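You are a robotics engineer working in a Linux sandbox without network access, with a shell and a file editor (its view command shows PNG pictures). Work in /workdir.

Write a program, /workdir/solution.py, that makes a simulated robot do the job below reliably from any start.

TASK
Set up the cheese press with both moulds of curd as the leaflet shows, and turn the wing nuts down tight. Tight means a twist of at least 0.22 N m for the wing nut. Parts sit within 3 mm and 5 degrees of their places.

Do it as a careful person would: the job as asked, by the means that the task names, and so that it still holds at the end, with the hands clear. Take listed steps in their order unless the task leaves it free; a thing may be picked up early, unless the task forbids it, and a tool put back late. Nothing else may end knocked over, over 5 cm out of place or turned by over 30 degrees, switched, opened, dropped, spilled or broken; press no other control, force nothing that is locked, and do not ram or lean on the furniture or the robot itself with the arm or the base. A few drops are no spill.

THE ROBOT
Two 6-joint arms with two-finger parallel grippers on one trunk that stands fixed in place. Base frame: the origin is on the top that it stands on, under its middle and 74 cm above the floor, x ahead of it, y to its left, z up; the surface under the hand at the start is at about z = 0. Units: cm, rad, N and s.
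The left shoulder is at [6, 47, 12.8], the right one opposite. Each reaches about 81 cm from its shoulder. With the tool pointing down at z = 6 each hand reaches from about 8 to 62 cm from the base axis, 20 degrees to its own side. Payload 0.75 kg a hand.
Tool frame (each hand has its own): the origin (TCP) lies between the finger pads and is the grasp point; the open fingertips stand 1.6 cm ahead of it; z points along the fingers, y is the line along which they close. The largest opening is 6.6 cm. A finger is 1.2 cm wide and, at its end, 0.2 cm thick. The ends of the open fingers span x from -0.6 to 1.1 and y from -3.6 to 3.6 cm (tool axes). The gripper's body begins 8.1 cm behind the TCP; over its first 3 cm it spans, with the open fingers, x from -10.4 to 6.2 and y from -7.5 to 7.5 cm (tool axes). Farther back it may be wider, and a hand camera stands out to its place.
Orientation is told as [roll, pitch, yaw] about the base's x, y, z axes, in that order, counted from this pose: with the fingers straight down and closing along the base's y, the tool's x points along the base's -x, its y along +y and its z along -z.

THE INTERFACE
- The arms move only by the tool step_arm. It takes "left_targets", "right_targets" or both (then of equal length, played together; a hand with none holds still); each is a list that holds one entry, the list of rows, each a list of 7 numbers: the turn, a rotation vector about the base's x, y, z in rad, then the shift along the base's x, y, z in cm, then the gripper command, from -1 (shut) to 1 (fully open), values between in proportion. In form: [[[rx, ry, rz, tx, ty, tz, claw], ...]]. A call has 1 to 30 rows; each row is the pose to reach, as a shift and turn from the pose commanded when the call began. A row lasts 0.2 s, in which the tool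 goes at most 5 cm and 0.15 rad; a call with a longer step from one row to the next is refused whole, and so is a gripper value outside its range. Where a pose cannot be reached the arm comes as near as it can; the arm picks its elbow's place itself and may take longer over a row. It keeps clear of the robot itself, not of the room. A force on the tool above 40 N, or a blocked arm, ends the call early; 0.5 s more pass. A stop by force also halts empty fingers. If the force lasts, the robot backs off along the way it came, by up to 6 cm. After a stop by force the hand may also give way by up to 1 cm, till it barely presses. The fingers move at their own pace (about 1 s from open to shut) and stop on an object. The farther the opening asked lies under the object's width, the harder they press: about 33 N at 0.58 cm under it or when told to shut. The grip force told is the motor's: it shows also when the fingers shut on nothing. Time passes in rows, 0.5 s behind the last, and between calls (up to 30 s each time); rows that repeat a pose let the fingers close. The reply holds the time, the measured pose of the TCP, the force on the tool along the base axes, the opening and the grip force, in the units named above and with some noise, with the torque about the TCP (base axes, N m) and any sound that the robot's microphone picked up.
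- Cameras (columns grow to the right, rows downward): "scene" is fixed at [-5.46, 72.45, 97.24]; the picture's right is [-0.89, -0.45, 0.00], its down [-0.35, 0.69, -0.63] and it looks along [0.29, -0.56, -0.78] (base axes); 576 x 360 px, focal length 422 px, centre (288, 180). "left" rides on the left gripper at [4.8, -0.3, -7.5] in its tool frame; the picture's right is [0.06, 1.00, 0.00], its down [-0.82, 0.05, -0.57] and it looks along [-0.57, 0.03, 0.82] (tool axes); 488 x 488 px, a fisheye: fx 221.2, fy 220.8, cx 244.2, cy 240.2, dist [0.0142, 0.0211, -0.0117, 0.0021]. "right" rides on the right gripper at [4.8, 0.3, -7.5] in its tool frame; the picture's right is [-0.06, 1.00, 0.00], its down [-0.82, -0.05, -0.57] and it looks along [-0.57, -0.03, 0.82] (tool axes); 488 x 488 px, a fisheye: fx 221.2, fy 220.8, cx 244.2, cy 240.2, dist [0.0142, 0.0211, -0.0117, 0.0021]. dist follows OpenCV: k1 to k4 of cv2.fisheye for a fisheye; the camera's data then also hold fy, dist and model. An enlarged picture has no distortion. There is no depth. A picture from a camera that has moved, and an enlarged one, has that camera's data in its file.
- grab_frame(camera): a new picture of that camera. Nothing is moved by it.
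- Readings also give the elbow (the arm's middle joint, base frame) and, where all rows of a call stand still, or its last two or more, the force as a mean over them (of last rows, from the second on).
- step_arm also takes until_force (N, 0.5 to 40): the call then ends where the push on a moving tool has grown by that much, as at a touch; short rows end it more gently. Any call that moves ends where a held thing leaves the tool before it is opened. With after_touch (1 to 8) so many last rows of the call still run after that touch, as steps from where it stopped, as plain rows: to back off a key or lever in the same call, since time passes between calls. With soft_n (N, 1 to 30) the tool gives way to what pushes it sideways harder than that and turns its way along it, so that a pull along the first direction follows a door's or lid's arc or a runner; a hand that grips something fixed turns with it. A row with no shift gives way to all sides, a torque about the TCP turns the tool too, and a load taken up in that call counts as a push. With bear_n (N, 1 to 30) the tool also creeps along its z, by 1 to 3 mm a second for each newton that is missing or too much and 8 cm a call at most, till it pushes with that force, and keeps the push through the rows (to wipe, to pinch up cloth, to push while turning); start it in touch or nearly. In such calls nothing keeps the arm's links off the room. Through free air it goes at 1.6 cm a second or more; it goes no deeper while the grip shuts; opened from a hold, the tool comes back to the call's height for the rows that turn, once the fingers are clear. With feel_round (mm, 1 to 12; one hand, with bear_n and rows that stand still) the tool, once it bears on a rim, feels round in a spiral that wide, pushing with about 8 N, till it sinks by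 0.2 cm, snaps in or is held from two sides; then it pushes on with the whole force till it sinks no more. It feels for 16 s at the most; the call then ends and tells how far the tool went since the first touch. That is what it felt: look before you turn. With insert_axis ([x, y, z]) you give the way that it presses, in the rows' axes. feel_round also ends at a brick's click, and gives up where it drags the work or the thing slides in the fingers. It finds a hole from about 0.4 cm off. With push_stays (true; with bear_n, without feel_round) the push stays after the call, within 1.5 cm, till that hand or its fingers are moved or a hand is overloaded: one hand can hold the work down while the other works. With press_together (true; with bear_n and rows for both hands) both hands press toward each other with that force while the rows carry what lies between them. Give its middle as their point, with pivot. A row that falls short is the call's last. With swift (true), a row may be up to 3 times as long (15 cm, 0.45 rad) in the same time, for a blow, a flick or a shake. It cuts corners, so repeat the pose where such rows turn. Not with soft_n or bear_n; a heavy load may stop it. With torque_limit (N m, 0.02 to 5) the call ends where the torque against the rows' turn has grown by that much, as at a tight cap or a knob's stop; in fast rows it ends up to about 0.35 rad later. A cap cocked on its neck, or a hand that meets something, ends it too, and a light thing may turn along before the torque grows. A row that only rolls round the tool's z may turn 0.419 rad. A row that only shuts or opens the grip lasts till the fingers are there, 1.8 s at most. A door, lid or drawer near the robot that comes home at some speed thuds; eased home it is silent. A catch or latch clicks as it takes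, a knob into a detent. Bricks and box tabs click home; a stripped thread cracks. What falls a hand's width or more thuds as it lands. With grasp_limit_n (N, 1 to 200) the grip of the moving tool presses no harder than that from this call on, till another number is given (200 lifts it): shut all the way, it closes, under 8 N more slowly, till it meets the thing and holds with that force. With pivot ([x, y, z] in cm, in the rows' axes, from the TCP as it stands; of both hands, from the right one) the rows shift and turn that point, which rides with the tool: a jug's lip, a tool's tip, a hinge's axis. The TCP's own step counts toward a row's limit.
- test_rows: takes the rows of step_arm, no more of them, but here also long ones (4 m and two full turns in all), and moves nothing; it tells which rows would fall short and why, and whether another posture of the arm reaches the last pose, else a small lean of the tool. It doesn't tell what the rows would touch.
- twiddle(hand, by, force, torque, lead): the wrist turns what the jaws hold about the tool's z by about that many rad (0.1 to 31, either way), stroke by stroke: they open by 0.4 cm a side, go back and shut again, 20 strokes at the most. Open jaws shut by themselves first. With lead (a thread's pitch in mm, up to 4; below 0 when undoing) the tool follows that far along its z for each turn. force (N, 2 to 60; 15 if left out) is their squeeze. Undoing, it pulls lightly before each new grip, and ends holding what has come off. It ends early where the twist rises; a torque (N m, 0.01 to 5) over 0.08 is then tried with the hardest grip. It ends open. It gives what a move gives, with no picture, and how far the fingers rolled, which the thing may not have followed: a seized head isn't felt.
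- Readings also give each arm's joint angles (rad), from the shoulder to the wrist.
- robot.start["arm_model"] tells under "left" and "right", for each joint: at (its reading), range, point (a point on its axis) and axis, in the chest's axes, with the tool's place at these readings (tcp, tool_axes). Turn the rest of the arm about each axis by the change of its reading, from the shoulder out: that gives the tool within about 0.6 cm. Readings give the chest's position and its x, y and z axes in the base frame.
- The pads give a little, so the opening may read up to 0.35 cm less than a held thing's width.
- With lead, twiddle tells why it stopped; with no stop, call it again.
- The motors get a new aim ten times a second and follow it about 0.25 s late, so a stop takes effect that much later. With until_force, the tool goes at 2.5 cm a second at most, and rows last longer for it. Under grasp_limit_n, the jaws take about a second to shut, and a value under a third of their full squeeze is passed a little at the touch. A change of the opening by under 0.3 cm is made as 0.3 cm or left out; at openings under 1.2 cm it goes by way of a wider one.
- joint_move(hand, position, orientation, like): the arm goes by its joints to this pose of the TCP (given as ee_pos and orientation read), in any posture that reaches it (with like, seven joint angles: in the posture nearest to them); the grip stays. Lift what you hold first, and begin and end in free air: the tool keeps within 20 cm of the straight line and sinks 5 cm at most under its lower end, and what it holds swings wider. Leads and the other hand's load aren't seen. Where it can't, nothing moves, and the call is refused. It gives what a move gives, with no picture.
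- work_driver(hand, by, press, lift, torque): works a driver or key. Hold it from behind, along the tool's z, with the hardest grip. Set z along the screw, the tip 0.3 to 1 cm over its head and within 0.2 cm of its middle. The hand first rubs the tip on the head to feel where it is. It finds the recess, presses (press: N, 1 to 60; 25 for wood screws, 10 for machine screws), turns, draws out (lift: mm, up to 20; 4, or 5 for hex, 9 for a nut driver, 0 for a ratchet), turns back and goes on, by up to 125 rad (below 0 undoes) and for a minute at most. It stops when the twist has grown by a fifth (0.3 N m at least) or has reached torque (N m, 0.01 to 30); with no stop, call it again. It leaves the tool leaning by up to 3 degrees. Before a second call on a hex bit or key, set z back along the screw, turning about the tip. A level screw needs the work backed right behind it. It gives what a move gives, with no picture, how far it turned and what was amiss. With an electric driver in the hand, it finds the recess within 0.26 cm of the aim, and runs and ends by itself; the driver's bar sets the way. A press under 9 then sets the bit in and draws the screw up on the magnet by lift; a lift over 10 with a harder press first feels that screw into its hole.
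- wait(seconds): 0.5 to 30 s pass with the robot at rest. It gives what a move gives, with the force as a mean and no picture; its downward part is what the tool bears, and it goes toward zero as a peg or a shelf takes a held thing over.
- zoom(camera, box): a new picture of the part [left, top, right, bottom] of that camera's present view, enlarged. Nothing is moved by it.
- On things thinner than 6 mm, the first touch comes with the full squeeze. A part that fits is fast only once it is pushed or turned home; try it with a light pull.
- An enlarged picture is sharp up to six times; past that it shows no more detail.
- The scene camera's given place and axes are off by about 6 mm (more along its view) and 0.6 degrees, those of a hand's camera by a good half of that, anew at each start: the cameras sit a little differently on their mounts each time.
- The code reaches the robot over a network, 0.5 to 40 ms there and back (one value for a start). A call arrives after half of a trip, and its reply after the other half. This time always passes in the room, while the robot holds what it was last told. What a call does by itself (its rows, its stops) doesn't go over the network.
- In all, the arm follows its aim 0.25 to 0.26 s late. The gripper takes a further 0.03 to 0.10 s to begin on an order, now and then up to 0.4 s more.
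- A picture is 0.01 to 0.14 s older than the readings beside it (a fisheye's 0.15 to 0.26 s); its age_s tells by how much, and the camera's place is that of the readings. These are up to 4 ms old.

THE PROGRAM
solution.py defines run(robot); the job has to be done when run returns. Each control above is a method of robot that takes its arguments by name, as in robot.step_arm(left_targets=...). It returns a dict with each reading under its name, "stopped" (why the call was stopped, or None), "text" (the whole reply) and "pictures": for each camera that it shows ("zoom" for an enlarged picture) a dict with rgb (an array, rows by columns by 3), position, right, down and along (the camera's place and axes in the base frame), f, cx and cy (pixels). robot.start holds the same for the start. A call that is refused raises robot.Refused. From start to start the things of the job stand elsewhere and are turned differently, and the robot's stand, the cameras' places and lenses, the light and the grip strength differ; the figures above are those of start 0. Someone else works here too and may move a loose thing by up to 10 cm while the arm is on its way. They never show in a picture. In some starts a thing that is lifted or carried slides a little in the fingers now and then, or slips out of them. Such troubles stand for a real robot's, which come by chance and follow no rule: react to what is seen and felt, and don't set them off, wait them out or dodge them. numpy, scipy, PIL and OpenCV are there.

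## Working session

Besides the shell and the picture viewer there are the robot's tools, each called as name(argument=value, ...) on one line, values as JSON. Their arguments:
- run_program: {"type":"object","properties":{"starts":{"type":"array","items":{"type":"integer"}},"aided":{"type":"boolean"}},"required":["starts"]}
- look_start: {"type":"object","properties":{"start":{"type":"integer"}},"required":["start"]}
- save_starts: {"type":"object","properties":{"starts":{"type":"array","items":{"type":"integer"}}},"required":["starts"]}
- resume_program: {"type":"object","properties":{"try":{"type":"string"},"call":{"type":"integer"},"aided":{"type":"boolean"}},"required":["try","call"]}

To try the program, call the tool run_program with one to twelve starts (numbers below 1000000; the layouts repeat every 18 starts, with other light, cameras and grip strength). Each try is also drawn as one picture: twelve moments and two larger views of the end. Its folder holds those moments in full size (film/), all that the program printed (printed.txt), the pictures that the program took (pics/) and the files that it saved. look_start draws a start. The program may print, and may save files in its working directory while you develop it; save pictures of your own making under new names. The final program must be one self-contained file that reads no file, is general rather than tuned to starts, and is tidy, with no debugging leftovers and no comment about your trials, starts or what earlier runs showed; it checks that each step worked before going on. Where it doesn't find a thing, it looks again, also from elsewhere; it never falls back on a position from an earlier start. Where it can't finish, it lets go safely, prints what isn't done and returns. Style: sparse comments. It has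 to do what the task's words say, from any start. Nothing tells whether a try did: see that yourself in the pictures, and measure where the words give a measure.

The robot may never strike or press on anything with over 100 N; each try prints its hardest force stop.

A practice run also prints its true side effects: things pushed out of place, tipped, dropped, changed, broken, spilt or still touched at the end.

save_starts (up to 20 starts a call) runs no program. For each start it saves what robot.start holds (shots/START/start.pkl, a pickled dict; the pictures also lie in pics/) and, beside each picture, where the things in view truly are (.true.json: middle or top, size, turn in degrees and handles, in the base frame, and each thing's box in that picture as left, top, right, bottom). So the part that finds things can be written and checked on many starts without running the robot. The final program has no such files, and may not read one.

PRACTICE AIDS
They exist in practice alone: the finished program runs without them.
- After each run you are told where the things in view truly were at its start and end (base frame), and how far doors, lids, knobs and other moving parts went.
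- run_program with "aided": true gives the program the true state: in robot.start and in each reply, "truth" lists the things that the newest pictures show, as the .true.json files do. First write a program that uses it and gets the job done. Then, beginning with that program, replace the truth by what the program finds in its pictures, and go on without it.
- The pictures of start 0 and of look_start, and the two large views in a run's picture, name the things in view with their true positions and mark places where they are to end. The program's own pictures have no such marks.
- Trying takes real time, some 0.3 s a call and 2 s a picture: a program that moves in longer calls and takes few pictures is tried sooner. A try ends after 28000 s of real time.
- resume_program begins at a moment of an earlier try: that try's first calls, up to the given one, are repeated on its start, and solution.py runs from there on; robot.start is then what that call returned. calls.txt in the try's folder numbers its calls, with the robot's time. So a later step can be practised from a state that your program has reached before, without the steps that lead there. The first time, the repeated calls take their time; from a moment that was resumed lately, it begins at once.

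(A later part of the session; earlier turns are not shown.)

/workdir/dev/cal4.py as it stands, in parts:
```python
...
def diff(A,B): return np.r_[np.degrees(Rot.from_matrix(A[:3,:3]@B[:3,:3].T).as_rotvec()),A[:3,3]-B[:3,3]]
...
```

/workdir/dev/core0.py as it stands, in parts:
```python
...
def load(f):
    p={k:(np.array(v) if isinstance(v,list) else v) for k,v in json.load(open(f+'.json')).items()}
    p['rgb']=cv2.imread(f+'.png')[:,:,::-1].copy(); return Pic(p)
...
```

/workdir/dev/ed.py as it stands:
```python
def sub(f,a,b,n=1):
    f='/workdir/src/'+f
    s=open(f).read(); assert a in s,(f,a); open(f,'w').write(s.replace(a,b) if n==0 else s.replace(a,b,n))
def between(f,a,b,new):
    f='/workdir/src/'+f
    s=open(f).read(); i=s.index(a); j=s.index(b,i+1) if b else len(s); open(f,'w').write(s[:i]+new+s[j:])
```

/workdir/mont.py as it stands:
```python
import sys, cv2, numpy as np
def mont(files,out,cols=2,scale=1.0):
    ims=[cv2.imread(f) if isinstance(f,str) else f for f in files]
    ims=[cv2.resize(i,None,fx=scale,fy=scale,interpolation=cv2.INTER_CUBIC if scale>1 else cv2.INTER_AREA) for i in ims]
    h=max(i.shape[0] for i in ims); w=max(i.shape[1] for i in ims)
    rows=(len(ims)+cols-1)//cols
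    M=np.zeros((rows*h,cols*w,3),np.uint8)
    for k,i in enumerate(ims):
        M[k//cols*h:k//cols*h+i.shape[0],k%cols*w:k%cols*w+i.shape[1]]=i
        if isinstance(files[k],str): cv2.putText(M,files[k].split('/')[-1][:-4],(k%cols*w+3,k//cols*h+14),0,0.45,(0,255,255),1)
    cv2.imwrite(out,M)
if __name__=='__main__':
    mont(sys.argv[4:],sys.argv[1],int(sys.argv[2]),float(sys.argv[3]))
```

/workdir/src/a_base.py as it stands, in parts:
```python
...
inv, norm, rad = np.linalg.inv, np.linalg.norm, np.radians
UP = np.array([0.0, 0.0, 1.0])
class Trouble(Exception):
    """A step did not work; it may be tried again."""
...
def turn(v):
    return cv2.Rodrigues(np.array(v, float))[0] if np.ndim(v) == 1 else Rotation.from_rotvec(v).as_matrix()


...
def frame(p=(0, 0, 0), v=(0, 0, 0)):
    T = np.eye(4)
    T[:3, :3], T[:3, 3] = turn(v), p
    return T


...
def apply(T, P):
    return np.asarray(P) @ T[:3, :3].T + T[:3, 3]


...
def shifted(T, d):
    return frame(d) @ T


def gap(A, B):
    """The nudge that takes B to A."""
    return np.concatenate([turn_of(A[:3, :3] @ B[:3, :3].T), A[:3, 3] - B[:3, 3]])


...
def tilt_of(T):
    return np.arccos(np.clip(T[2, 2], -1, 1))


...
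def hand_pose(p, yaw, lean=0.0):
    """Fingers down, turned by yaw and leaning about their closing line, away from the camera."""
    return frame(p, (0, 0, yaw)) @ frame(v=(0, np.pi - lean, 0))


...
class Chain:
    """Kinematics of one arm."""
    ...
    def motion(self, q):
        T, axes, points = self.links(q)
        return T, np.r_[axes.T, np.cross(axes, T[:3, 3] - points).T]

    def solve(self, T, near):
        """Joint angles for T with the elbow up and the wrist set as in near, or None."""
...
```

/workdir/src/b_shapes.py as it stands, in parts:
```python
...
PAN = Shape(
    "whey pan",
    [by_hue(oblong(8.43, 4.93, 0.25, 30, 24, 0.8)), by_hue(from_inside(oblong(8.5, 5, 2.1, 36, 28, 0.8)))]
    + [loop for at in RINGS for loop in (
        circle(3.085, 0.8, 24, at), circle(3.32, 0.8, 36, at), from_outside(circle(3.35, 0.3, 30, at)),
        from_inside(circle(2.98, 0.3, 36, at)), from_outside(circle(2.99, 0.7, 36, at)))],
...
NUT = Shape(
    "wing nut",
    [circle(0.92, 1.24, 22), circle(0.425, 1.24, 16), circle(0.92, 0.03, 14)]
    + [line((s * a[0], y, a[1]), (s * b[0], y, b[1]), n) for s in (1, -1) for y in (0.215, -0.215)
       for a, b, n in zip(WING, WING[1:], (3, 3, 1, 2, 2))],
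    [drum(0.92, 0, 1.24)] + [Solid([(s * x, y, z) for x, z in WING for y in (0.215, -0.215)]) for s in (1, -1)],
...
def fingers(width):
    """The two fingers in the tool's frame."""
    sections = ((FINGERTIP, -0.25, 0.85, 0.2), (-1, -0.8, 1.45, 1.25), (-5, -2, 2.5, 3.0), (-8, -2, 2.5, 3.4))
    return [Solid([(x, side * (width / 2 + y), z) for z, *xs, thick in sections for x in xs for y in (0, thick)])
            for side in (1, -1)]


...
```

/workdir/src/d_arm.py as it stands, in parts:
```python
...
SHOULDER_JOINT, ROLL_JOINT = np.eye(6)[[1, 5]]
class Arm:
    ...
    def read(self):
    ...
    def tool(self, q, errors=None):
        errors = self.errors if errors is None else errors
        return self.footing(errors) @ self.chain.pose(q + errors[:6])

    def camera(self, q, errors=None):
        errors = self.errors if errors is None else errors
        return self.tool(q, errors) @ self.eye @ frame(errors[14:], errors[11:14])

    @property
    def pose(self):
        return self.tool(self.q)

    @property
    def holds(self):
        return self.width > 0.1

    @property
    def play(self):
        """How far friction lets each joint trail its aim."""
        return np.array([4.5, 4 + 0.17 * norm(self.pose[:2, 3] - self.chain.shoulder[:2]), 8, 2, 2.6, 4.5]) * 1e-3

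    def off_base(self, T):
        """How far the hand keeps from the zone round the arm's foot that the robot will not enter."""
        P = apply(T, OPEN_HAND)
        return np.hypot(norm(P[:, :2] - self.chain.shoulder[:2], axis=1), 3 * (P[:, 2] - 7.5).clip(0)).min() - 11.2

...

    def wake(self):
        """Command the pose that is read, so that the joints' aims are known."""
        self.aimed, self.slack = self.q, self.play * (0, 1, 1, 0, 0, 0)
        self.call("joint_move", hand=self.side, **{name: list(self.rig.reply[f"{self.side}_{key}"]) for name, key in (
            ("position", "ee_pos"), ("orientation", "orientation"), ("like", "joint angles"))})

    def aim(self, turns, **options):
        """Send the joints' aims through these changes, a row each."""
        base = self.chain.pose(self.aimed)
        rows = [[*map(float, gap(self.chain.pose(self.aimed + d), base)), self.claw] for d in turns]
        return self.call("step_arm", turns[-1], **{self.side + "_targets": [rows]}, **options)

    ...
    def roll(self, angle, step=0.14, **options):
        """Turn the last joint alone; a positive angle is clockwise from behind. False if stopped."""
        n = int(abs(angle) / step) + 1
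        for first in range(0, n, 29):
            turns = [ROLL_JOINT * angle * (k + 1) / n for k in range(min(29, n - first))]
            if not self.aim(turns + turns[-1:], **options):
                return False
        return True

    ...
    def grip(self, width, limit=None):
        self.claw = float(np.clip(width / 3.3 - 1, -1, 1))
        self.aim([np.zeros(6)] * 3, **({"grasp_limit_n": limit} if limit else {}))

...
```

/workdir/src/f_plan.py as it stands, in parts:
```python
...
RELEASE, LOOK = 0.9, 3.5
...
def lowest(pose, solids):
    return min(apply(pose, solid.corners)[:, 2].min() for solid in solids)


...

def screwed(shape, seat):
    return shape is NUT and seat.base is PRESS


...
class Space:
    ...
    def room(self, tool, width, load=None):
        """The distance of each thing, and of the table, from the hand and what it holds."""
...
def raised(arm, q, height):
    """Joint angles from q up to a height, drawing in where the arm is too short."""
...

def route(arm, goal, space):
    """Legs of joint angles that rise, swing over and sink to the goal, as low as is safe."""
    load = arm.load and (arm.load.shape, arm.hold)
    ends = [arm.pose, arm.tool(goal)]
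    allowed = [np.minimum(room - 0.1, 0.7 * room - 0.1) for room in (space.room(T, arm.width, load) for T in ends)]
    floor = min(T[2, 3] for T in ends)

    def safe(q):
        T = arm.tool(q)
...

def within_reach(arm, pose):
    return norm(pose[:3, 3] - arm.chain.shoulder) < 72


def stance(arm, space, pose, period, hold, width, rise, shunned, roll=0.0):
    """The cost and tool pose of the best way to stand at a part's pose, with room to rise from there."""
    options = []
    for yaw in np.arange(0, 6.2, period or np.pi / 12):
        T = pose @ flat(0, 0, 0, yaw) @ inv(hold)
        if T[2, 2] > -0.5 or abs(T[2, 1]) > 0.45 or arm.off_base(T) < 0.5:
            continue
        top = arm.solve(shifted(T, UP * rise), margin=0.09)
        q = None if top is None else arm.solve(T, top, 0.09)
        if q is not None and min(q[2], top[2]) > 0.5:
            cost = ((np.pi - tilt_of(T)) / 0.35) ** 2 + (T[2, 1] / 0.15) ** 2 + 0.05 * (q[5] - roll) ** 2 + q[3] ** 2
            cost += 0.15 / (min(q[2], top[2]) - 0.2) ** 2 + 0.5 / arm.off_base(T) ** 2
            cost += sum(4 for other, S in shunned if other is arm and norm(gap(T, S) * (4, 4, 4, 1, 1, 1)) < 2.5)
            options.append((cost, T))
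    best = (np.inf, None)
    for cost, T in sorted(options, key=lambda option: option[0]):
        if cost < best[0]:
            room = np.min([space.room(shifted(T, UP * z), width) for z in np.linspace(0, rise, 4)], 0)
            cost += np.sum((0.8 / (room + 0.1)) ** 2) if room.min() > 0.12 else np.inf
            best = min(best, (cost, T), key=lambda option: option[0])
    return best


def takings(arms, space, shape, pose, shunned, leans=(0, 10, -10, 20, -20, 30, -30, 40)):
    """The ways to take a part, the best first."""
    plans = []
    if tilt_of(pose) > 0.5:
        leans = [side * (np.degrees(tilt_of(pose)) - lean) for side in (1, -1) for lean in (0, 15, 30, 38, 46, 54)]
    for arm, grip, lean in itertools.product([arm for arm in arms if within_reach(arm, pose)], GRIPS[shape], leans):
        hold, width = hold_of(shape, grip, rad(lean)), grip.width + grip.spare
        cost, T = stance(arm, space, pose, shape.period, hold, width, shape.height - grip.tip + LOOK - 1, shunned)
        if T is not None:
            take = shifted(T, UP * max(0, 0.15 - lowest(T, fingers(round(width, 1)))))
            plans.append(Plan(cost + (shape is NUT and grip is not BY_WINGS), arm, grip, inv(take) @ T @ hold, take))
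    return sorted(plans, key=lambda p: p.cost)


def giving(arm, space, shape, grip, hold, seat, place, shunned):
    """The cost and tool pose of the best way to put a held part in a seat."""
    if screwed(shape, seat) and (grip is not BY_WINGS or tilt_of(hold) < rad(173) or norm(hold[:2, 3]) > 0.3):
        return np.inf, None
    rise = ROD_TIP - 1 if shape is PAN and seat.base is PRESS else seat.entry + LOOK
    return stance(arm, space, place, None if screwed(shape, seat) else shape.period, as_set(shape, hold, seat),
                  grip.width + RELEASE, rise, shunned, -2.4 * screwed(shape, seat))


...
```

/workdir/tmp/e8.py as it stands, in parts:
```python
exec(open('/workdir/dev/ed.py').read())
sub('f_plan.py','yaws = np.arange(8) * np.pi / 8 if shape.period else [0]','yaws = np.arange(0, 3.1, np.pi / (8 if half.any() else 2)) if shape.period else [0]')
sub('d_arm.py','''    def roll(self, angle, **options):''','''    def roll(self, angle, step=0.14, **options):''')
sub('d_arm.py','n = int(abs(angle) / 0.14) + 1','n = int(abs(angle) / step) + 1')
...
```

```bash
cd /workdir && F='^\[[0-9]+\] +(settle|sight|fingers|sink|creep|stroke)'; grep -v -E "$F" runs/021_start137/notes.txt | awk -F'[][]' '$2>60 && $2<125 || $2>395' | cut -c1-170; grep -h "placed" runs/021_start13[3567]/notes.txt | sort -k3,3 -s | cut -c1-130
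```

```text
[61] confirm collar [ 28.69 -18.72   0.06] 0.00 0.85 0.94
[62] confirm wing nut [ 18.98 -16.38   0.08] 112.35 0.55 0.74
[63] confirm wing nut [ 23.22 -25.19   0.13] 119.66 0.62 0.78
[63] plan whey pan left 2.91 0.28 lean 0.00  [11.35 28.36  2.59]
[68] confirm whey pan [15.66 25.92  0.1 ] 57.43 0.81 0.81
[72] take [-0.05  0.04 -0.08]
[75] hold whey pan 0.24 0.74 140 [-0.81 -0.59 -0.3 ] [ 0.02  0.02 -0.13]
[76] trouble the left hand was stopped on its way
[79] confirm whey pan [ 8.62 24.47 -0.23] 40.36 0.75 0.75
[79] plan whey pan left 2.89 0.28 lean 0.00  [11.56 20.62  2.51]
[82] confirm whey pan [ 8.53 24.37  0.08] 40.84 0.82 0.82
[87] take [-0.05  0.06 -0.18]
[90] hold whey pan 0.24 0.69 136 [-0.43 -3.11 -0.25] [-0.08  0.02 -0.05]
[92] hold whey pan 0.24 0.71 136 [2.73 0.   0.28] [-0.06 -0.13  0.13]
[93] seat press 0.92 36 [-0.02 -0.11  0.14]
[101] entry 0.58 [ 0.15 -0.5  -0.24] [0.03 0.03 0.3 ] [ 1.4 -0.2  1.4]
[102]   down 0.00 [ 0.03  0.04 -0.04] [ 1.7 -0.6  3.6] 
[103]   down 0.00 [ 0.03  0.09 -0.36] [ 1.7 -1.   9. ] 
[111] seat press 0.93 204 [ 0.02 -0.02  0.02]
[112] placed whey pan 0.87 210 [ 0.41 -0.82] [-0.01  0.1   0.15] true [29.9, 10.0, 3.0] y-90 t0
[115] seat press 0.93 101 [ 0.01 -0.    0.04]
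[116] placed whey pan 0.87 212 [-0.82 -0.01] [-0.03  0.1   0.2 ] true [29.9, 10.0, 3.0] y-90 t0
[116] plan mould left 1.10 5.80 lean 0.00  [37.88 31.42  4.82]
[121] confirm mould [37.86 31.57  0.07] 11.31 0.88 0.85
[401] confirm spring [24.05 -8.31  0.04] 104.04 0.86 0.82
[407] take [-0.06 -0.01 -0.02]
[411] hold spring 2.14 0.64 64 [-0.18 -0.51 -0.03] [-0.04  0.01 -0.12]
[412] trouble the left hand was stopped on its way
[416] confirm spring [20.24 18.25 -0.05] 135.00 0.78 0.87
[416] plan spring left 1.86 2.15 lean 0.00  [19.99 18.25  2.81]
[421] confirm spring [20.34 18.15 -0.03] 135.00 0.82 0.85
[428] take [-0.1   0.15 -0.11]
[431] hold spring 2.07 0.70 67 [-0.4  -0.16  0.02] [ 0.18  0.01 -0.02]
[434] hold spring 2.07 0.69 70 [-0.16  0.38  0.04] [ 0.02  0.01 -0.06]
[435] seat press 0.84 97 [-0.04 -0.   -0.  ]
[436]  close 0.89 37 [ 0.04 -0.02  0.04]
[447] entry 4.92 [-0.47  0.54 -0.27] [-0.16 -0.02  4.76] [-0.4 -0.2  0.7]
[448]   down 0.00 [0.01 0.11 4.09] [ 0.2 -0.2  1.6] 
[449]   down 0.00 [-0.09 -0.01  3.43] [ 0.5 -0.6  0.7] 
[450]   down 0.00 [-0.04 -0.02  2.86] [ 0.9 -1.5  2.1] 
[451]   down 0.00 [-0.03 -0.01  2.15] [ 0.5 -1.6  1.1] 
[452]   down 0.00 [-0.02 -0.01  1.48] [ 1.5 -0.2  0.8] 
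[453]   down 0.00 [-0.02  0.01  0.89] [ 1.  -1.4  1.7] 
[454]   down 0.00 [0.02 0.   0.25] [ 1.5 -2.7  2.1] 
[455]   down 0.00 [ 0.01  0.02 -0.06] [2.  0.3 5.2] 
[456]   down 0.05 [ 0.   -0.02 -0.26] [ 1.  -0.9  5.3] 
[457]   down 0.25 [ 0.01 -0.02 -0.31] [ 1.1  1.6 12. ] 
[461] placed spring 0.87 60 [-0.05  0.63] [-0.1   0.04 -0.09] true [30.0, 20.8, 12.7] y-39 t0
[461] plan collar left 2.05 2.55 lean 0.00  [12.94 -8.22  1.92]
[466] confirm collar [12.88 -8.09  0.21] 90.00 0.83 0.82
[469] take [ 0.05  0.09 -0.23]
[473] hold collar 2.48 0.82 62 [-0.47  0.68 -0.02] [-0.26  0.   -0.07]
[476] hold collar 2.38 0.83 52 [-0.69  2.71 -0.01] [-0.04  0.01  0.09]
[477] seat press 0.72 105 [-0.    0.04 -0.07]
[478]  close 0.73 22 [-0.02 -0.09  0.05]
[483] entry 1.82 [-0.88 -0.31  0.1 ] [-0.12 -0.04  2.05] [-0.8  1.7  5.7]
[484]   down 0.50 [-0.12 -0.07  2.01] [-1.8  2.4 14.6] 
[485]   down 0.76 [-0.11 -0.17  1.72] [-1.8  2.5 16.7] 
[486]   down 0.43 [-0.11 -0.26  0.83] [ 3.5 -0.4  7.1] 
[487]   down 0.10 [ 0.09 -0.11  0.09] [ 1.5  0.7 11.2] 
[488]   down 0.16 [ 0.07 -0.14 -0.1 ] [ 0.7  4.1 19.9] 
[489]   down 0.42 [ 0.08 -0.14 -0.1 ] [-1.7  5.5 24. ] 
[493] placed collar 0.40 52 [-2.75  2.2 ] [-0.23 -0.13 -0.02] true [30.0, 20.5, 16.2] y-170 t35
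[493] plan collar right 2.36 2.55 lean 10.00  [ 28.71 -18.68   2.03]
[499] confirm collar [ 28.96 -18.63   0.07] -0.00 0.87 0.84
[504] take [-0.11 -0.06 -0.24]
[507] hold collar 2.38 0.80 51 [-0.89  1.51  0.03] [-0.02 -0.03 -0.1 ]
[510] hold collar 2.38 0.77 51 [-0.14 -0.05 -0.01] [-0.01 -0.    0.02]
[511] seat press 0.80 119 [0.02 0.01 0.  ]
[512]  close 0.86 42 [-0.01 -0.02  0.03]
[515] entry 1.82 [-0.48  0.08 -0.19] [-0.   -0.08  1.36] [-1.7 -1.   0.6]
[516]   down 0.00 [ 0.01 -0.1   0.55] [-0.5  1.3  0.6] 
[517]   down 0.00 [ 0.01 -0.08  0.11] [0.5 2.2 1.2] 
[518]   down 0.15 [ 0.03 -0.1   0.01] [-0.4  1.3  8.6] 
[519]   down 0.40 [ 0.03 -0.1   0.01] [-0.7  0.8 10. ] 
[523] placed collar 0.93 55 [-0.71  0.84] [-0.04  0.01  0.15] true [30.1, -0.8, 14.8] y-99 t0
[523] plan wing nut right 5.14 4.32 lean 0.00 relay [15.  0.] [ 23.22 -25.19   2.59]
[528] confirm wing nut [ 23.41 -25.13   0.14] 119.51 0.72 0.74
[533] take [-0.08 -0.02 -0.07]
[536] hold wing nut 4.28 0.66 78 [ 0.43 -0.43  0.57] [-0.12 -0.04 -0.05]
[537] trouble the right hand was stopped on its way
[541] entry 0 [-0.15 -0.42  0.18] [-0.    0.01 -0.07] [-0.3 -0.3  0.9]
[542]   down 0.00 [ 0.01  0.12 -0.37] [0.4 0.7 1.6] 
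[545] plan wing nut right 5.12 4.32 lean 0.00 relay [15.  0.] [  9.02 -20.89   2.46]
[548] trouble the wing nut is not where it was
[552] confirm wing nut [ 16.61 -25.31  -0.04] 130.68 0.45 0.32
[576] confirm wing nut [ 17.02 -26.58  -0.01] -30.72 0.44 0.32
[585] confirm wing nut [16.75 44.21 -0.04] 89.92 0.41 0.30
[592] confirm wing nut [14.74 40.04  0.01] 45.39 0.42 0.27
[648] TROUBLE not found: wing nut
[315] placed bar 0.76 85 [ 0.49 -1.06] [ 0.24 -0.04 -0.06] true [25.0, -5.1, 10.2] y-90 t0
[344] placed bar 0.79 85 [-1.86 -0.38] [-0.04 -0.01 -0.2 ] true [25.0, -0.1, 10.2] y-90 t0
[354] placed bar 0.75 85 [-0.68 -0.67] [-0.11  0.03 -0.07] true [30.0, 10.1, 10.2] y-90 t0
[419] placed collar 0.96 56 [1.46 1.3 ] [ 0.14 -0.09  0.06] true [25.0, -15.9, 14.8] y-81 t0
[459] placed collar 0.87 52 [-2.74 -1.82] [ 0.02  0.04 -0.15] true [25.0, 5.8, 14.8] y-168 t0
[448] placed collar 0.92 53 [ 0.43 -3.06] [ 0.04 -0.07  0.13] true [25.0, -10.8, 14.8] y2 t0
[513] placed collar 0.93 56 [ 2.06 -0.17] [-0.09 -0.06  0.07] true [25.0, 10.8, 14.8] y171 t0
[493] placed collar 0.40 52 [-2.75  2.2 ] [-0.23 -0.13 -0.02] true [30.0, 20.5, 16.2] y-170 t35
[523] placed collar 0.93 55 [-0.71  0.84] [-0.04  0.01  0.15] true [30.1, -0.8, 14.8] y-99 t0
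[239] placed follower 0.97 38 [-1.81  0.49] [0.15 0.12 0.03] true [24.9, -0.8, 7.2] y18 t0
[273] placed follower 0.78 36 [7.04 2.13] [-0.36  0.41 -0.16] true [25.0, -8.6, 7.2] y73 t0
[218] placed follower 0.97 38 [-0.77 -2.35] [-0.   -0.05  0.1 ] true [25.0, 4.1, 7.2] y-48 t0
[298] placed follower 0.97 38 [0.77 0.17] [-0.14 -0.02  0.23] true [24.8, -3.8, 7.2] y-116 t0
[234] placed follower 0.95 38 [-0.07  0.23] [-0.04 -0.03  0.13] true [29.8, 6.0, 7.2] y-179 t0
[270] placed follower 0.97 38 [0.03 0.45] [0.03 0.03 0.09] true [29.8, 14.1, 7.2] y-68 t0
[144] placed mould 0.65 69 [2.01 0.36] [-0.02  0.   -0.04] true [25.0, -1.1, 4.8] y48 t0
[150] placed mould 0.59 97 [ 1.87 -0.08] [ 0.02 -0.   -0.04] true [25.0, -1.1, 4.8] y48 t0
[194] placed mould 0.75 97 [-0.98  0.36] [ 0.08 -0.02 -0.11] true [25.0, -8.7, 4.8] y-130 t0
[198] placed mould 0.85 84 [-0.75  0.35] [ 0.09  0.05 -0.1 ] true [25.0, -8.7, 4.8] y-130 t0
[139] placed mould 0.76 100 [-1.12 -1.43] [-0.09  0.06 -0.21] true [24.9, -3.9, 4.8] y-104 t0
[143] placed mould 0.62 100 [ 0.25 -2.8 ] [-0.09  0.01 -0.21] true [24.9, -3.9, 4.8] y-104 t0
[179] placed mould 0.75 28 [ 1.4  -2.66] [ 0.29 -0.01  0.05] true [24.9, 4.0, 4.8] y-168 t0
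[185] placed mould 0.55 84 [ 1.29 -1.45] [ 0.18  0.02 -0.05] true [24.9, 4.0, 4.8] y-168 t0
[173] placed mould 0.65 68 [-2.35 -0.87] [-0.11  0.07 -0.02] true [20.0, 4.1, 4.8] y10 t0
[179] placed mould 0.55 94 [-2.11 -0.62] [-0.08  0.1  -0.08] true [20.0, 4.1, 4.8] y10 t0
[213] placed mould 0.80 88 [1.98 0.51] [ 0.14 -0.05 -0.15] true [20.0, -3.8, 4.8] y-94 t0
[217] placed mould 0.75 84 [0.98 0.32] [ 0.14  0.   -0.14] true [20.0, -3.8, 4.8] y-94 t0
[154] placed mould 0.75 95 [0.3  0.27] [ 0.04  0.07 -0.12] true [29.9, 6.1, 4.8] y-92 t0
[158] placed mould 0.80 100 [0.33 0.17] [ 0.05 -0.   -0.18] true [29.9, 6.1, 4.8] y-92 t0
[197] placed mould 0.69 64 [-1.19 -0.15] [-0.13  0.04  0.03] true [29.9, 14.0, 4.8] y-47 t0
[203] placed mould 0.81 84 [-0.27  0.41] [-0.08 -0.05 -0.13] true [29.9, 14.0, 4.8] y-47 t0
[349] placed spring 0.85 59 [-0.08 -0.21] [ 0.08 -0.06  0.08] true [24.9, -15.8, 12.7] y-88 t0
[389] placed spring 0.75 48 [-0.22  1.54] [-0.04 -0.05 -0.34] true [24.9, 5.8, 12.7] y-20 t0
[385] placed spring 0.88 59 [-1.04 -1.64] [-0.11 -0.04  0.16] true [25.0, -10.7, 12.7] y-65 t0
[420] placed spring 0.54 56 [-3.98  0.28] [ 0.14  0.21 -0.24] true [25.0, 10.9, 12.7] y-68 t0
[394] placed spring 0.68 60 [ 4.25 -1.87] [ 0.06 -0.04 -0.17] true [30.0, -0.7, 12.7] y-86 t0
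[461] placed spring 0.87 60 [-0.05  0.63] [-0.1   0.04 -0.09] true [30.0, 20.8, 12.7] y-39 t0
[105] placed whey pan 0.93 213 [-0.41  0.43] [-0.   -0.05  0.16] true [24.9, -5.0, 3.0] y-90 t0
[109] placed whey pan 0.94 197 [-0.51 -0.02] [-0.05 -0.07  0.16] true [24.9, -5.0, 3.0] y-90 t0
[97] placed whey pan 0.72 271 [1.19 0.33] [-0.18  0.16  0.33] true [25.0, 0.1, 3.0] y-90 t0
[103] placed whey pan 0.66 187 [0.2  1.36] [-0.08  0.03  0.2 ] true [25.0, 0.1, 3.0] y-90 t0
[125] placed whey pan 0.93 205 [-0.42 -0.17] [0.03 0.02 0.16] true [20.0, 0.1, 3.0] y-90 t0
[129] placed whey pan 0.92 191 [-0.1  -0.36] [0.04 0.04 0.17] true [20.0, 0.1, 3.0] y-90 t0
[112] placed whey pan 0.87 210 [ 0.41 -0.82] [-0.01  0.1   0.15] true [29.9, 10.0, 3.0] y-90 t0
[116] placed whey pan 0.87 212 [-0.82 -0.01] [-0.03  0.1   0.2 ] true [29.9, 10.0, 3.0] y-90 t0
[550] placed wing nut 0.35 80 [-0.69 -5.54] [-0.2   0.33  0.57] true [25.0, -15.8, 16.5] y137 t0
[606] placed wing nut 0.33 80 [-2.53 -2.21] [-0.16  0.2   0.72] true [25.0, -10.8, 16.5] y-17 t0
```

```bash
cd /workdir && for s in 132 133 135 137 134; do grep -E "settle|entry [^0]|entry 0\.|first" runs/021_start$s/notes.txt | grep -B3 -E "entry|first" | grep -v '^--' | awk '/entry|first/{print prev; print; next}{prev=$0}' | cut -c1-150 | head -24; done | head -100; python dev/calls.py 021_start137 534 540 right "wing nut"; cat dev/calls.py
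```

```text
[91]   settle 24.47 [ 0.02  0.01  0.   -0.21 -0.03 -0.63] [ 0.    0.    0.    9.22  0.   -5.21]
[93] entry 0.58 [-0.86  0.26 -0.47] [-0.02 -0.1   0.7 ] [-0.4 -1.2  2.5]
[147]   settle 12.26 [ 0.    0.01  0.   -0.02 -0.08 -0.5 ] [ 0.    0.    0.    2.09 -5.99  1.93]
[149] entry 0.40 [-0.48 -0.05  0.05] [ 0.01 -0.11  0.61] [-1.4  3.6  0.6]
[188]   settle 0.89 [ 0.01  0.01  0.   -0.05  0.13 -0.56] [ 0.    0.    0.    0.    0.   -1.38]
[189] entry 0.40 [ 0.57 -0.01 -0.06] [-0.07  0.14  0.21] [-0.2  2.9 -1.1]
[271]   settle 0.62 [ 0.01  0.01 -0.   -0.04  0.03 -0.7 ] [ 0.    0.    0.    0.    0.   -1.66]
[272] entry 2.20 [0.23 0.29 0.25] [-0.11  0.1   1.75] [-0.9  2.4 -0.1]
[454]   settle 1.60 [ 0.    0.   -0.   -0.05 -0.02 -0.18] [ 0.    0.    0.    2.33  0.   -4.78]
[455] entry 2.20 [0.35 0.21 0.34] [-0.01  0.14  1.87] [-0.1  2.2 -0.5]
[487]   settle 1.48 [-0.   -0.01 -0.    0.04 -0.02  0.1 ] [ 0.  -0.   0.  -2.2  0.   0. ]
[488] entry 6.92 [0.15 0.26 0.02] [0.02 0.04 6.8 ] [2.  2.5 0. ]
[526]   settle 1.32 [-0.02 -0.    0.    0.03  0.05 -0.64] [0. 0. 0. 0. 0. 0.]
[527] entry 4.92 [ 0.15  0.52 -0.2 ] [-0.03  0.02  4.63] [ 0.4 -0.8 -0.5]
[561]   settle 0.50 [ 0.01  0.01  0.    0.05 -0.07 -0.63] [0. 0. 0. 0. 0. 0.]
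[562] entry 4.92 [ 0.76  0.51 -0.48] [-0.18  0.09  4.4 ] [-0.3  2.1 -0.4]
[601]   settle 0.93 [-0.01  0.01  0.01 -0.01  0.06 -0.71] [ 0.    0.    0.    0.    0.   -2.17]
[602] entry 1.82 [-0.36  0.37 -0.19] [-0.05 -0.09  1.64] [-1.7 -1.9  0.5]
[662]   settle 1.28 [ 0.01  0.01  0.    0.06 -0.09 -0.75] [0.   0.   0.   0.   0.   3.17]
[663] entry 1.82 [ 0.36  0.06 -0.24] [-0.05  0.03  1.57] [0.3 0.5 0.6]
[694]   settle 0.50 [-0.02  0.01  0.    0.02  0.05 -0.84] [ 0.    0.    0.    0.    0.   -4.25]
[699] first 2.79 [ 0.12 -0.03  0.77] [-1.9 -1.5  7.2] [-0.03 -0.35  0.07]  [30.0, -10.8, 17.1] 168 0
[815]   settle 1.14 [ 0.01  0.01 -0.    0.04 -0.07 -0.9 ] [0. 0. 0. 0. 0. 0.]
[819] first -2.56 [ 0.11 -0.04  0.83] [-0.5 -0.4 -2.5] [ 0.03 -0.06  0.09] stopped in row 3 (left hand): the torque grew by the amount asked; the comm
[92]   settle 1.87 [ 0.01  0.   -0.    0.02  0.15 -0.9 ] [ 0.    0.    0.   -2.65  0.    0.  ]
[93] entry 0.58 [-0.3  -0.19 -0.  ] [-0.09  0.1   0.42] [-1.1 -1.2  0.4]
[131]   settle 1.32 [ 0.01  0.    0.   -0.01  0.14 -0.65] [0. 0. 0. 0. 0. 0.]
[132] entry 0.40 [ 0.69  0.2  -0.32] [ 0.    0.14 -0.09] [-0.6  1.7  1.9]
[182]   settle 16.63 [ 0.03  0.   -0.   -0.05  0.25 -0.65] [ 0.    0.    0.    0.    7.26 -8.02]
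[184] entry 0.40 [-0.82 -0.37 -0.25] [0.07 0.02 0.77] [-0.5  1.2 -0.2]
[229]   settle 0.70 [ 0.02  0.01 -0.   -0.03  0.07 -0.83] [ 0.    0.    0.    0.    0.   -2.82]
[230] entry 2.20 [-0.36  0.28 -0.29] [-0.12 -0.    2.08] [-1.   2.2 -0.2]
[262]   settle 1.75 [ 0.02  0.    0.    0.03  0.1  -0.82] [ 0.    0.    0.   -2.04  0.   -2.53]
[263] entry 2.20 [-0.33  0.01 -0.07] [-0.07 -0.03  2.45] [-0.1 -0.2  0.5]
[298]   settle 1.16 [-0.01  0.01 -0.   -0.02  0.07 -0.68] [0.   0.   0.   2.04 0.   0.  ]
[299] entry 6.92 [ 0.19  0.25 -0.41] [0.09 0.01 6.73] [-0.8  1.3  0.3]
[337]   settle 1.87 [-0.01  0.   -0.    0.07  0.1  -0.64] [ 0.    0.    0.    0.   -2.49  5.21]
[338] entry 4.92 [-0.28  0.34 -0.38] [-0.1  -0.11  4.85] [1.9 0.8 7.5]
[374]   settle 0.04 [-0.01  0.01 -0.    0.03  0.05 -0.67] [0. 0. 0. 0. 0. 0.]
[375] entry 4.92 [-0.57  0.2   0.18] [ 0.1  -0.14  4.39] [-2.  -3.1 -0.2]
[409]   settle 1.64 [-0.01  0.01  0.    0.06  0.03 -0.62] [ 0.    0.    0.    0.    0.   -2.41]
[410] entry 1.82 [-0.84 -0.09 -0.16] [-0.04 -0.09  1.62] [-0.6  0.   0.6]
[447]   settle 4.01 [-0.02  0.01  0.01  0.11  0.08 -1.  ] [ 0.    0.    0.   -3.23  0.    0.  ]
[449] entry 1.82 [ 0.32 -0.79 -0.6 ] [ 0.13 -0.06  1.94] [-0.3 -3.1 -0.6]
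[485]   settle 0.75 [-0.02  0.01 -0.    0.07  0.06 -0.68] [0.  0.  0.  0.  0.  2.3]
[490] first 2.80 [ 0.02 -0.07  0.74] [ 0.9 -1.7  8.8] [-0.1   0.19  0.05]  [25.0, -15.8, 17.1] 170 0
[604]   settle 0.55 [ 0.02  0.01 -0.    0.   -0.05 -0.71] [ 0.    0.    0.    0.    0.   -2.53]
[608] first -1.94 [-0.14 -0.04  0.96] [-0.3  0.5  1.8] [-0.04  0.    0.04] stopped in row 3 (left hand): the torque grew by the amount asked; the comm
[84]   settle 1.70 [ 0.02  0.    0.   -0.04  0.09 -0.84] [ 0.    0.    0.    0.   -2.37  0.  ]
[85] entry 0.58 [-0.24  0.07 -0.02] [0.01 0.06 0.37] [-0.5  0.9 -0.4]
[128]   settle 1.19 [ 0.    0.   -0.    0.03  0.03  0.02] [ 0.   -0.    0.    0.    0.   -2.28]
[129] entry 0.40 [ 0.   -0.19 -0.17] [0.01 0.01 0.24] [-1.2  2.3 -0.3]
[167]   settle 1.26 [ 0.01  0.01  0.01  0.01  0.07 -0.42] [ 0.    0.    0.    0.    0.   10.44]
[168] entry 0.40 [ 0.11 -0.07 -0.88] [-0.05  0.01  0.03] [ 0.3 -0.3  0.6]
[207]   settle 1.18 [ 0.02  0.    0.01 -0.07  0.06 -0.8 ] [0.   0.   0.   0.   0.   2.69]
[208] entry 2.20 [ 0.13  0.37 -0.36] [0.   0.11 1.97] [-0.6  2.8  0.5]
[288]   settle 0.90 [ 0.01  0.   -0.    0.    0.01 -0.61] [ 0.    0.    0.    0.    0.   -2.94]
[289] entry 2.20 [ 0.32 -0.26 -0.03] [-0.02  0.    1.84] [-0.7  2.2  0.2]
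[325]   settle 14.92 [-0.02  0.01 -0.   -0.03 -0.09 -0.89] [0.   0.   0.   0.   7.44 1.99]
[327] entry 6.92 [-0.44  0.01 -0.16] [-0.09 -0.06  6.58] [-1.2 -3.4 -1.6]
[370]   settle 0.75 [-0.01  0.    0.    0.05  0.08 -0.57] [ 0.    0.    0.    0.    0.   -2.96]
[371] entry 4.92 [-0.18  0.22 -0.15] [0.01 0.05 4.62] [ 0.8 -0.8  0.5]
[406]   settle 0.73 [-0.    0.    0.01 -0.03  0.01 -0.17] [0.   0.   0.   0.   0.   3.24]
[407] entry 4.92 [-0.24  0.02 -0.22] [0.   0.05 4.46] [ 0.3 -0.5  0.3]
[439]   settle 0.56 [-0.02  0.01  0.    0.01  0.06 -0.72] [0.   0.   0.   0.   0.   2.54]
[440] entry 1.82 [-0.3  -0.39  0.03] [ 0.11 -0.07  1.55] [0.5 0.5 1.5]
[504]   settle 1.55 [ 0.02  0.01  0.    0.04 -0.02 -0.32] [ 0.    0.    0.    0.    0.   -3.98]
[505] entry 1.82 [ 0.04  0.03 -0.1 ] [-0.03 -0.02  1.44] [-0.3  1.3 -0.1]
[536]   settle 0.59 [-0.02  0.01 -0.    0.03  0.07 -0.59] [0.   0.   0.   0.   0.   1.98]
[541] first 2.79 [ 0.06 -0.06  0.7 ] [1.5 1.  4.5] [-0.01 -0.11  0.1 ]  [25.0, -10.8, 17.2] 170 0
[661]   settle 1.51 [ 0.02  0.01  0.   -0.   -0.09 -0.78] [0.   0.   0.   2.04 0.   1.47]
[665] first -2.14 [-0.17 -0.08  0.7 ] [-1.5  1.  -3.4] [-0.28 -0.04  0.02] stopped in row 6 (left hand): the torque grew by the amount asked; the comm
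[100]   settle 1.95 [ 0.    0.01  0.   -0.06  0.02 -0.28] [0.   0.   0.   0.   0.   2.79]
[101] entry 0.58 [ 0.15 -0.5  -0.24] [0.03 0.03 0.3 ] [ 1.4 -0.2  1.4]
[144]   settle 0.40 [ 0.01  0.   -0.01 -0.05  0.06 -0.52] [ 0.    0.    0.    0.    0.   -1.97]
[145] entry 0.40 [ 0.06  0.19 -0.28] [ 0.02  0.01 -0.  ] [ 0.4 -0.8  0. ]
[183]   settle 0.97 [ 0.01  0.01 -0.   -0.03  0.08 -0.42] [ 0.    0.    0.    0.    0.   -1.67]
[184] entry 0.40 [-0.27 -0.06  0.12] [-0.01 -0.    0.14] [0.  0.7 0.3]
[224]   settle 0.73 [ 0.01  0.01 -0.   -0.01  0.04 -0.32] [ 0.    0.    0.    0.    0.   -1.56]
[225] entry 2.20 [ 0.32 -0.16  0.19] [-0.04  0.05  1.89] [ 0.3 -0.1  1.3]
[260]   settle 1.47 [ 0.02  0.01 -0.    0.01  0.07 -0.72] [ 0.    0.    0.   -2.03  0.    0.  ]
[261] entry 2.20 [ 0.01 -0.24  0.16] [-0.04  0.04  1.99] [ 0.3 -1.3  1.2]
[337]   settle 2.13 [ 0.02  0.01  0.    0.02 -0.01 -0.69] [0.   0.   0.   0.   2.61 0.  ]
[339] entry 6.92 [-0.11 -0.05 -0.15] [-0.07 -0.02  6.85] [-0.5 -0.3 -0.1]
[378]   settle 0.81 [-0.01  0.01  0.    0.06  0.06 -0.63] [ 0.   0.   0.   0.   0.  -4.4]
[379] entry 4.92 [-0.77  0.23 -0.12] [-0.09 -0.13  4.49] [-3.2 -4.1 -1.6]
[445]   settle 4.01 [ 0.02  0.02 -0.    0.02 -0.14 -0.79] [ 0.    0.    0.    3.12  0.   -3.65]
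[447] entry 4.92 [-0.47  0.54 -0.27] [-0.16 -0.02  4.76] [-0.4 -0.2  0.7]
[482]   settle 1.40 [ 0.02  0.02 -0.    0.13 -0.12 -1.  ] [0.   0.   0.   0.   0.   1.82]
[483] entry 1.82 [-0.88 -0.31  0.1 ] [-0.12 -0.04  2.05] [-0.8  1.7  5.7]
[514]   settle 1.07 [-0.01  0.01 -0.    0.01  0.09 -0.67] [0.  0.  0.  0.  0.  8.1]
[515] entry 1.82 [-0.48  0.08 -0.19] [-0.   -0.08  1.36] [-1.7 -1.   0.6]
[92]   settle 1.07 [ 0.01  0.    0.    0.01  0.1  -0.52] [0. 0. 0. 0. 0. 0.]
[93] entry 0.58 [-0.3   0.1  -0.15] [-0.05 -0.21  0.34] [-0.2  0.5  5. ]
[141]   settle 2.59 [ 0.01 -0.   -0.   -0.09  0.15 -0.73] [0. 0. 0. 0. 0. 0.]
[142] entry 0.40 [0.8  0.62 0.09] [-0.04  0.13 -0.2 ] [-2.   4.5  1.2]
[179]   settle 0.54 [ 0.01  0.    0.   -0.05  0.15 -0.63] [0. 0. 0. 0. 0. 0.]
[180] entry 0.40 [ 0.46  0.21 -0.12] [-0.05  0.15 -0.15] [0.4 1.4 1.6]
[255]   settle 0.81 [ 0.01  0.    0.    0.    0.04 -0.83] [0. 0. 0. 0. 0. 0.]
[256] entry 2.20 [ 0.14 -0.19 -0.06] [-0.11  0.14  2.07] [-0.5  0.1  0.3]
534 step n3 [ 0.  0.  0. -1.] {'grasp_limit_n': 30} t705.0 p[ 22.89 -25.8    2.49] w4.28 g25.6 F[1.2 0.  2.9]  [22.9, -25.1, 1.3] t0
535 step n3 [ 0.27  0.34  2.83 -1.  ]  t706.1 p[ 22.84 -25.87   4.62] w4.28 g24.9 F[-0.2 -1.1 -2. ]  [22.8, -25.2, 3.4] t1
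536 zoom {'camera': 'right'} [22.8, -25.2, 3.4] t1 [18.6, -16.2, 1.3] t0
537 step n7 [-11.27  -0.54  -0.43  -1.  ]  t708.3 p[ 12.11 -25.99   4.77] w0.75 g0.1 F[ 1.3  1.7 -0.3] stopped in row 7 (right hand): the held thing left the tool; the comma [15.5, -25.7, 0.9] t90
538 step n13 [-3.23  4.7   1.58 -1.  ]  t711.6 p[  8.94 -21.59   6.23] w0.0 g18.8 F[ 0.1 -2.4  0.4]  
539 step n3 [-0.04 -0.48 -2.11 -1.  ]  t712.7 p[  9.01 -21.64   4.48] w0.0 g18.7 F[-0.7  1.1  0.7]  
540 step n4 [-0.06  0.07 -1.26 -1.  ]  t714.1 p[  8.99 -21.55   3.2 ] w0.0 g18.6 F[0.5 0.9 1.1]  
import sys,pickle,numpy as np
np.set_printoptions(precision=2,suppress=True,linewidth=220)
run,a,b,side=sys.argv[1],int(sys.argv[2]),int(sys.argv[3]),sys.argv[4]
thing=sys.argv[5] if len(sys.argv)>5 else None
L=pickle.load(open(f'/workdir/runs/{run}/log.pkl','rb'))
for n,name,k,r in L[a:b+1]:
    rows=k.get(side+'_targets',[[None]])[0]
    o={x:v for x,v in k.items() if not x.endswith('targets') and x not in('box','position','orientation','like')}
    s=f"{n} {name[:4]} "+(f"n{len(rows)} {np.array(rows[-1][3:])} " if rows[0] else '')+(str(o) if o else '')
    if side+'_ee_pos' in r: s+=f" t{r['time_s']} p{np.array(r[side+'_ee_pos'])} w{r[side+'_grip_width']} g{r[side+'_finger_force']} F{np.array(r[side+'_wrist_force'])} "+(r['stopped'] or '')[:70]+''.join(l for l in r.get('text','').split('\n') if l.startswith('heard'))
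    if thing: s+=' '+' '.join(f"{t['centre']} t{t['tilt']}" for t in r.get('truth',[]) if thing in t['name'] and (side+'_ee_pos' not in r or np.linalg.norm(np.array(t['centre'][:2])-r[side+'_ee_pos'][:2])<6.5))
    print(s)
```

```bash
cd /workdir && cat > /tmp/k.py <<'E'
exec(open('/workdir/dev/off.py').read())
X=[];Y=[]
for s in (132,133,134,135,137):
    L=pickle.load(open(f'/workdir/runs/021_start{s}/log.pkl','rb'))
    ch={k:Chain(L[0][3]['arm_model'][k],L[0][3]['chest position']) for k in('left','right')}
    prev=None
    for n,name,k,r in L:
        if 'left_ee_pos' not in r: continue
        if name=='step_arm' and prev is not None and not r['stopped'] and not prev.get('stopped'):
            side='left' if 'left_targets' in k else 'right'
            row=np.array(k[side+'_targets'][0][-1][:6])
            if norm(row[3:])<1 and norm(row[:3])<.05:
                def st(r):
                    q=np.array(r[side+'_joint angles'])[Chain.JOINTS];T,J=ch[side].motion(q)
                    tool=frame(r[side+'_ee_pos'],Rotation.from_euler('xyz',r[side+'_orientation']).as_rotvec())
                    return tool,J,J.T@np.r_[r[side+'_torque'],np.array(r[side+'_wrist_force'])/100]
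                (T0,J,t0),(T1,_,t1)=st(prev),st(r)
                X.append(np.linalg.solve(J,row-gap(T1,T0)));Y.append(t1-t0)
        prev=r
X,Y=np.array(X),np.array(Y)
for j in range(6): print(j,-(X[:,j]@Y[:,j])/(X[:,j]@X[:,j]),np.corrcoef(X[:,j],Y[:,j])[0,1],X[:,j].std()*1e3)
E
python /tmp/k.py; grep -E "stroke|creep" runs/021_start133/notes.txt | head -32 | cut -c1-150
```

```text
0 25.33673879580164 -0.1810396384979453 2.343155854839763
1 56.0511512022269 -0.3464410375803917 5.665784981641887
2 50.63628015072671 -0.2892927321303639 4.5982468495408515
3 8.29134645257822 -0.14408991492173337 2.8495338717766443
4 16.237180032254628 -0.19637464552837441 5.0777728368496
5 5.601972109169804 -0.48345559490273715 5.2522182246074225
[498] stroke 0.74 [ 25.07 -15.91  18.11] 4.31 0.09 [ 0.8 -0.8  0.2] [25.0, -15.8, 17.1] 37 0
[502] stroke 1.73 [ 25.16 -16.    18.09] 4.31 0.06 [ 1.8 -0.2  1. ] [25.0, -15.8, 17.0] -142 0
[506] stroke 2.72 [ 25.13 -15.99  18.06] 4.31 0.07 [ 1.2 -0.2  0. ] [25.0, -15.8, 17.0] 38 0
[510] stroke 3.72 [ 25.14 -15.99  18.06] 4.31 0.07 [ 1.1 -0.5  0.3] [25.0, -15.8, 16.9] -142 0
[514] stroke 4.72 [ 25.11 -16.    18.07] 4.31 0.11 [ 1.6 -0.2 -0.4] [25.0, -15.8, 16.8] 38 0
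[518] stroke 5.71 [ 25.17 -16.02  18.05] 4.31 0.08 [ 1.6 -1.2 -0.5] [25.0, -15.8, 16.8] -141 0
[522] stroke 6.70 [ 25.11 -15.99  18.04] 4.31 0.07 [ 1.2 -1.6  1.1] [25.0, -15.8, 16.7] 39 0
[527] stroke 7.70 [ 25.17 -16.02  18.05] 4.31 0.08 [ 1.7 -2.1  0.5] [25.0, -15.8, 16.7] -141 0
[532] stroke 8.69 [ 25.15 -16.    18.04] 4.31 0.07 [ 1.3 -1.2  0.9] [25.0, -15.8, 16.6] 39 0
[537] stroke 9.68 [ 25.19 -16.03  18.01] 4.31 0.09 [ 0.9 -1.4 -0.1] [25.0, -15.8, 16.5] -140 0
[541] stroke 10.11 [ 25.18 -15.75  18.03] 4.31 -0.22 [ 0.3 -2.  -0.2] [25.0, -15.8, 16.5] 141 0
[543]   creep 0.202 0.033 4.28 0.26 [25.0, -15.8, 16.5] 142 0
[544]   creep 0.239 0.026 4.28 0.30 [25.0, -15.8, 16.5] 139 0
[545]   creep 0.269 0.026 4.28 0.38 [25.0, -15.8, 16.5] 138 0
[546]   creep 0.293 0.033 4.28 0.35 [25.0, -15.8, 16.5] 137 0
[615] stroke 0.06 [24.91  5.65 18.55] 4.20 0.04 [-0.7  1.9 -0.6] [25.0, 5.8, 17.2] -94 0 [25.0, -15.8, 16.5] 137 0
[617]   creep -1.753 0.017 4.20 -0.07 [25.0, 5.8, 17.2] -93 0 [25.0, -15.8, 16.5] 137 0
[618]   creep -1.722 0.016 4.17 -0.08 [25.0, 5.8, 17.2] -92 0 [25.0, -15.8, 16.5] 137 0
[619]   creep -1.695 0.019 4.17 -0.06 [25.0, 5.8, 17.2] -90 0 [25.0, -15.8, 16.5] 137 0
[620]   creep -1.665 0.019 4.17 -0.14 [25.0, 5.8, 17.2] -89 0 [25.0, -15.8, 16.5] 137 0
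[621]   creep -1.630 0.014 4.14 -0.09 [25.0, 5.8, 17.3] -89 0 [25.0, -15.8, 16.5] 137 0
[622]   creep -1.602 0.016 4.09 -0.04 [25.0, 5.8, 17.3] -89 0 [25.0, -15.8, 16.5] 137 0
```

```bash
cd /workdir && cp -r src tmp/src_021 && cat > /tmp/e.py <<'E'
exec(open('/workdir/dev/ed.py').read())
# --- arms: handed roll, holds
sub('d_arm.py','''    @property
    def holds(self):
        return self.width > 0.1
''','''    @property
    def wound(self):
        """The last joint's angle, clockwise from behind."""
        return self.chain.signs[5] * self.q[5]
''')
sub('d_arm.py','''    def wake(self):''','''    def holds(self):
        if self.stopped:
            self.aim([np.zeros(6)] * 4)
        return self.width > 0.1

    def wake(self):''')
sub('d_arm.py','''        """Turn the last joint alone; a positive angle is clockwise from behind. False if stopped."""
        n = int(abs(angle) / step) + 1
        for first in range(0, n, 29):
            turns = [ROLL_JOINT * angle * (k + 1) / n for k in range(min(29, n - first))]
            if not self.aim(turns + turns[-1:], **options):''','''        """Turn the last joint alone; a positive angle is clockwise from behind. False if stopped."""
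        n = int(abs(angle) / step) + 1
        for first in range(0, n, 28):
            turns = [ROLL_JOINT * self.chain.signs * angle * (k + 1) / n for k in range(min(28, n - first))]
            if not self.aim(turns + turns[-1:] * 2, **options):''')
# --- route
between('f_plan.py','def route(','def within_reach','''def ways(arm, goal):
    """Ways to the goal that rise to some level and swing over, directly or by a detour; each is a list of legs."""
    def beside(q, angle, drop=0.0):
        return arm.solve(shifted(arm.tool(q), 10 * turn(UP * angle)[:, 0] - UP * drop), q)

    angles, floor = np.arange(8) * np.pi / 4, min(arm.pose[2, 3], arm.tool(goal)[2, 3])
    for level in np.arange(floor, max(floor, 33) + 1, 3):
        up, down = raised(arm, arm.q, level), raised(arm, goal, level)
        if up is None or down is None:
            continue
        start, end, climb = up[-1], down[-1], arm.tool(goal)[2, 3] - level
        home = arm.solve(hand_pose((24, arm.sign * 28, level), 0))
        detours = [[]] + [[beside(q, angle)] for q in (start, end) for angle in angles]
        detours += [[beside(end, angle, climb), beside(end, angle)] for angle in angles if arm.load and climb > 4]
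        detours += [] if home is None else [[home], [np.r_[home[:5], start[5]], np.r_[home[:5], end[5]]]]
        for stops in ([start, *vias, end] for vias in detours if all(q is not None for q in vias)):
            legs = [np.linspace(a, b, int(np.abs(b - a) @ (30, 30, 20, 12, 12, 7)) + 2)[1:] for a, b in zip(stops, stops[1:])]
            yield [leg for leg in (up[1:], *legs, down[-2::-1]) if len(leg)]


def route(arm, goal, space):
    """The shortest free way to the goal. A load is kept low, and off the press, where it can be."""
    load, ends = arm.load and (arm.load.shape, arm.hold), [arm.pose, arm.tool(goal)]
    allowed = [np.minimum(room, 0.7 * room) - 0.1 for room in (space.room(T, arm.width, load) for T in ends)]
    floor, to_press = min(9, *(T[2, 3] for T in ends)) - 0.5, inv(arm.rig.press)

    @functools.cache
    def safe(q, margin):
        T = arm.tool(np.array(q))
        away = [norm(T[:2, 3] - E[:2, 3]) for E in ends]
        needed = np.minimum(margin, np.min([a + 0.4 * d for a, d in zip(allowed, away)], 0))
        return (T[2, 3] > floor and (arm.off_base(T) > 0 or min(away) < 1)
                and np.all(space.room(T, arm.width, load) > needed))

    def cost(legs):
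        knots = np.vstack([arm.q, *legs])
        knots = knots[np.linspace(0, len(knots) - 1, 12).astype(int)]
        lengths = np.abs(np.diff(knots, axis=0)) @ (40, 40, 20, 5, 5, 3)
        if load:
            P = apply(to_press, [apply(arm.tool(q), arm.hold[:3, 3]) for q in (knots[1:] + knots[:-1]) / 2])
            lengths *= 0.5 + P[:, 2] / 6 + 6 * np.all(np.abs(P[:, :2]) < (15, 9), 1)
        return lengths.sum() + 4 * len(legs)

    options = sorted(ways(arm, goal), key=cost)
    for margin, legs in itertools.product((1.35 if load and load[0] is PAN else 2.2, 1.0), options):
        if all(safe(tuple(q), margin) for first in (2, 0, 1, 3) for leg in legs for q in leg[first::4]):
            return legs
    raise Trouble("there is no free way for the hand")


''')
sub('f_plan.py','''def stance(arm, space, pose, period, hold, width, rise, shunned, roll=0.0):''','''def stance(arm, space, pose, period, hold, width, rise, shunned, roll=0.0, least=0.15):''')
sub('f_plan.py','0.05 * (q[5] - roll) ** 2','0.05 * (arm.chain.signs[5] * q[5] - roll) ** 2')
sub('f_plan.py','''            cost += np.sum((0.8 / (room + 0.1)) ** 2) if room.min() > 0.12 else np.inf''','''            cost += np.sum((0.8 / (room.clip(0.05) + 0.1)) ** 2) if room.min() > least else np.inf''')
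sub('f_plan.py','''                  grip.width + RELEASE, rise, shunned, -2.4 * screwed(shape, seat))''','''                  grip.width + RELEASE, rise, shunned, -2.4 * screwed(shape, seat), -0.3 if arm.load else 0.15)''')
sub('f_plan.py','''            take = shifted(T, UP * max(0, 0.15 - lowest(T, fingers(round(width, 1)))))
            plans''','''            take = off_table(T, width, shape is NUT and tilt_of(pose) > 0.5 and pose[2, 3] < 2)
            plans''')
sub('f_plan.py','''def screwed(''','''def off_table(tool, width, skim=False):
    """The tool's pose with the fingertips just clear of the table if they would touch it, or if they are to skim it."""
    clear = lowest(tool, fingers(round(width, 1))) - 0.12
    return shifted(tool, -UP * clear) if skim or clear < 0 else tool


def screwed(''')
E
python /tmp/e.py; time python dev/t20.py 0 4
```

```text
0 wh:l3^19 mo:l1^14 mo:l2^11 fo:l4^18 fo:l4^13 ba:r1^20 sp:r1^20 sp:r6^20/30 co:r2^20 co:l5^20/20 wi:r2^20 wi:r12^14/10h>12,6>l5^20
4 wh:l4^21/10 mo:l1^21 mo:l2^18/10 fo:l4^18 fo:l6^12/10 ba:r1^23 sp:r1^20 sp:r4^20/20 co:r2^20 co:r4^20/10 wi:r1^20 wi:r10^5/20h>9,-9>l3^20
real	1m9.863s
user	1m10.150s
sys	0m0.084s
```

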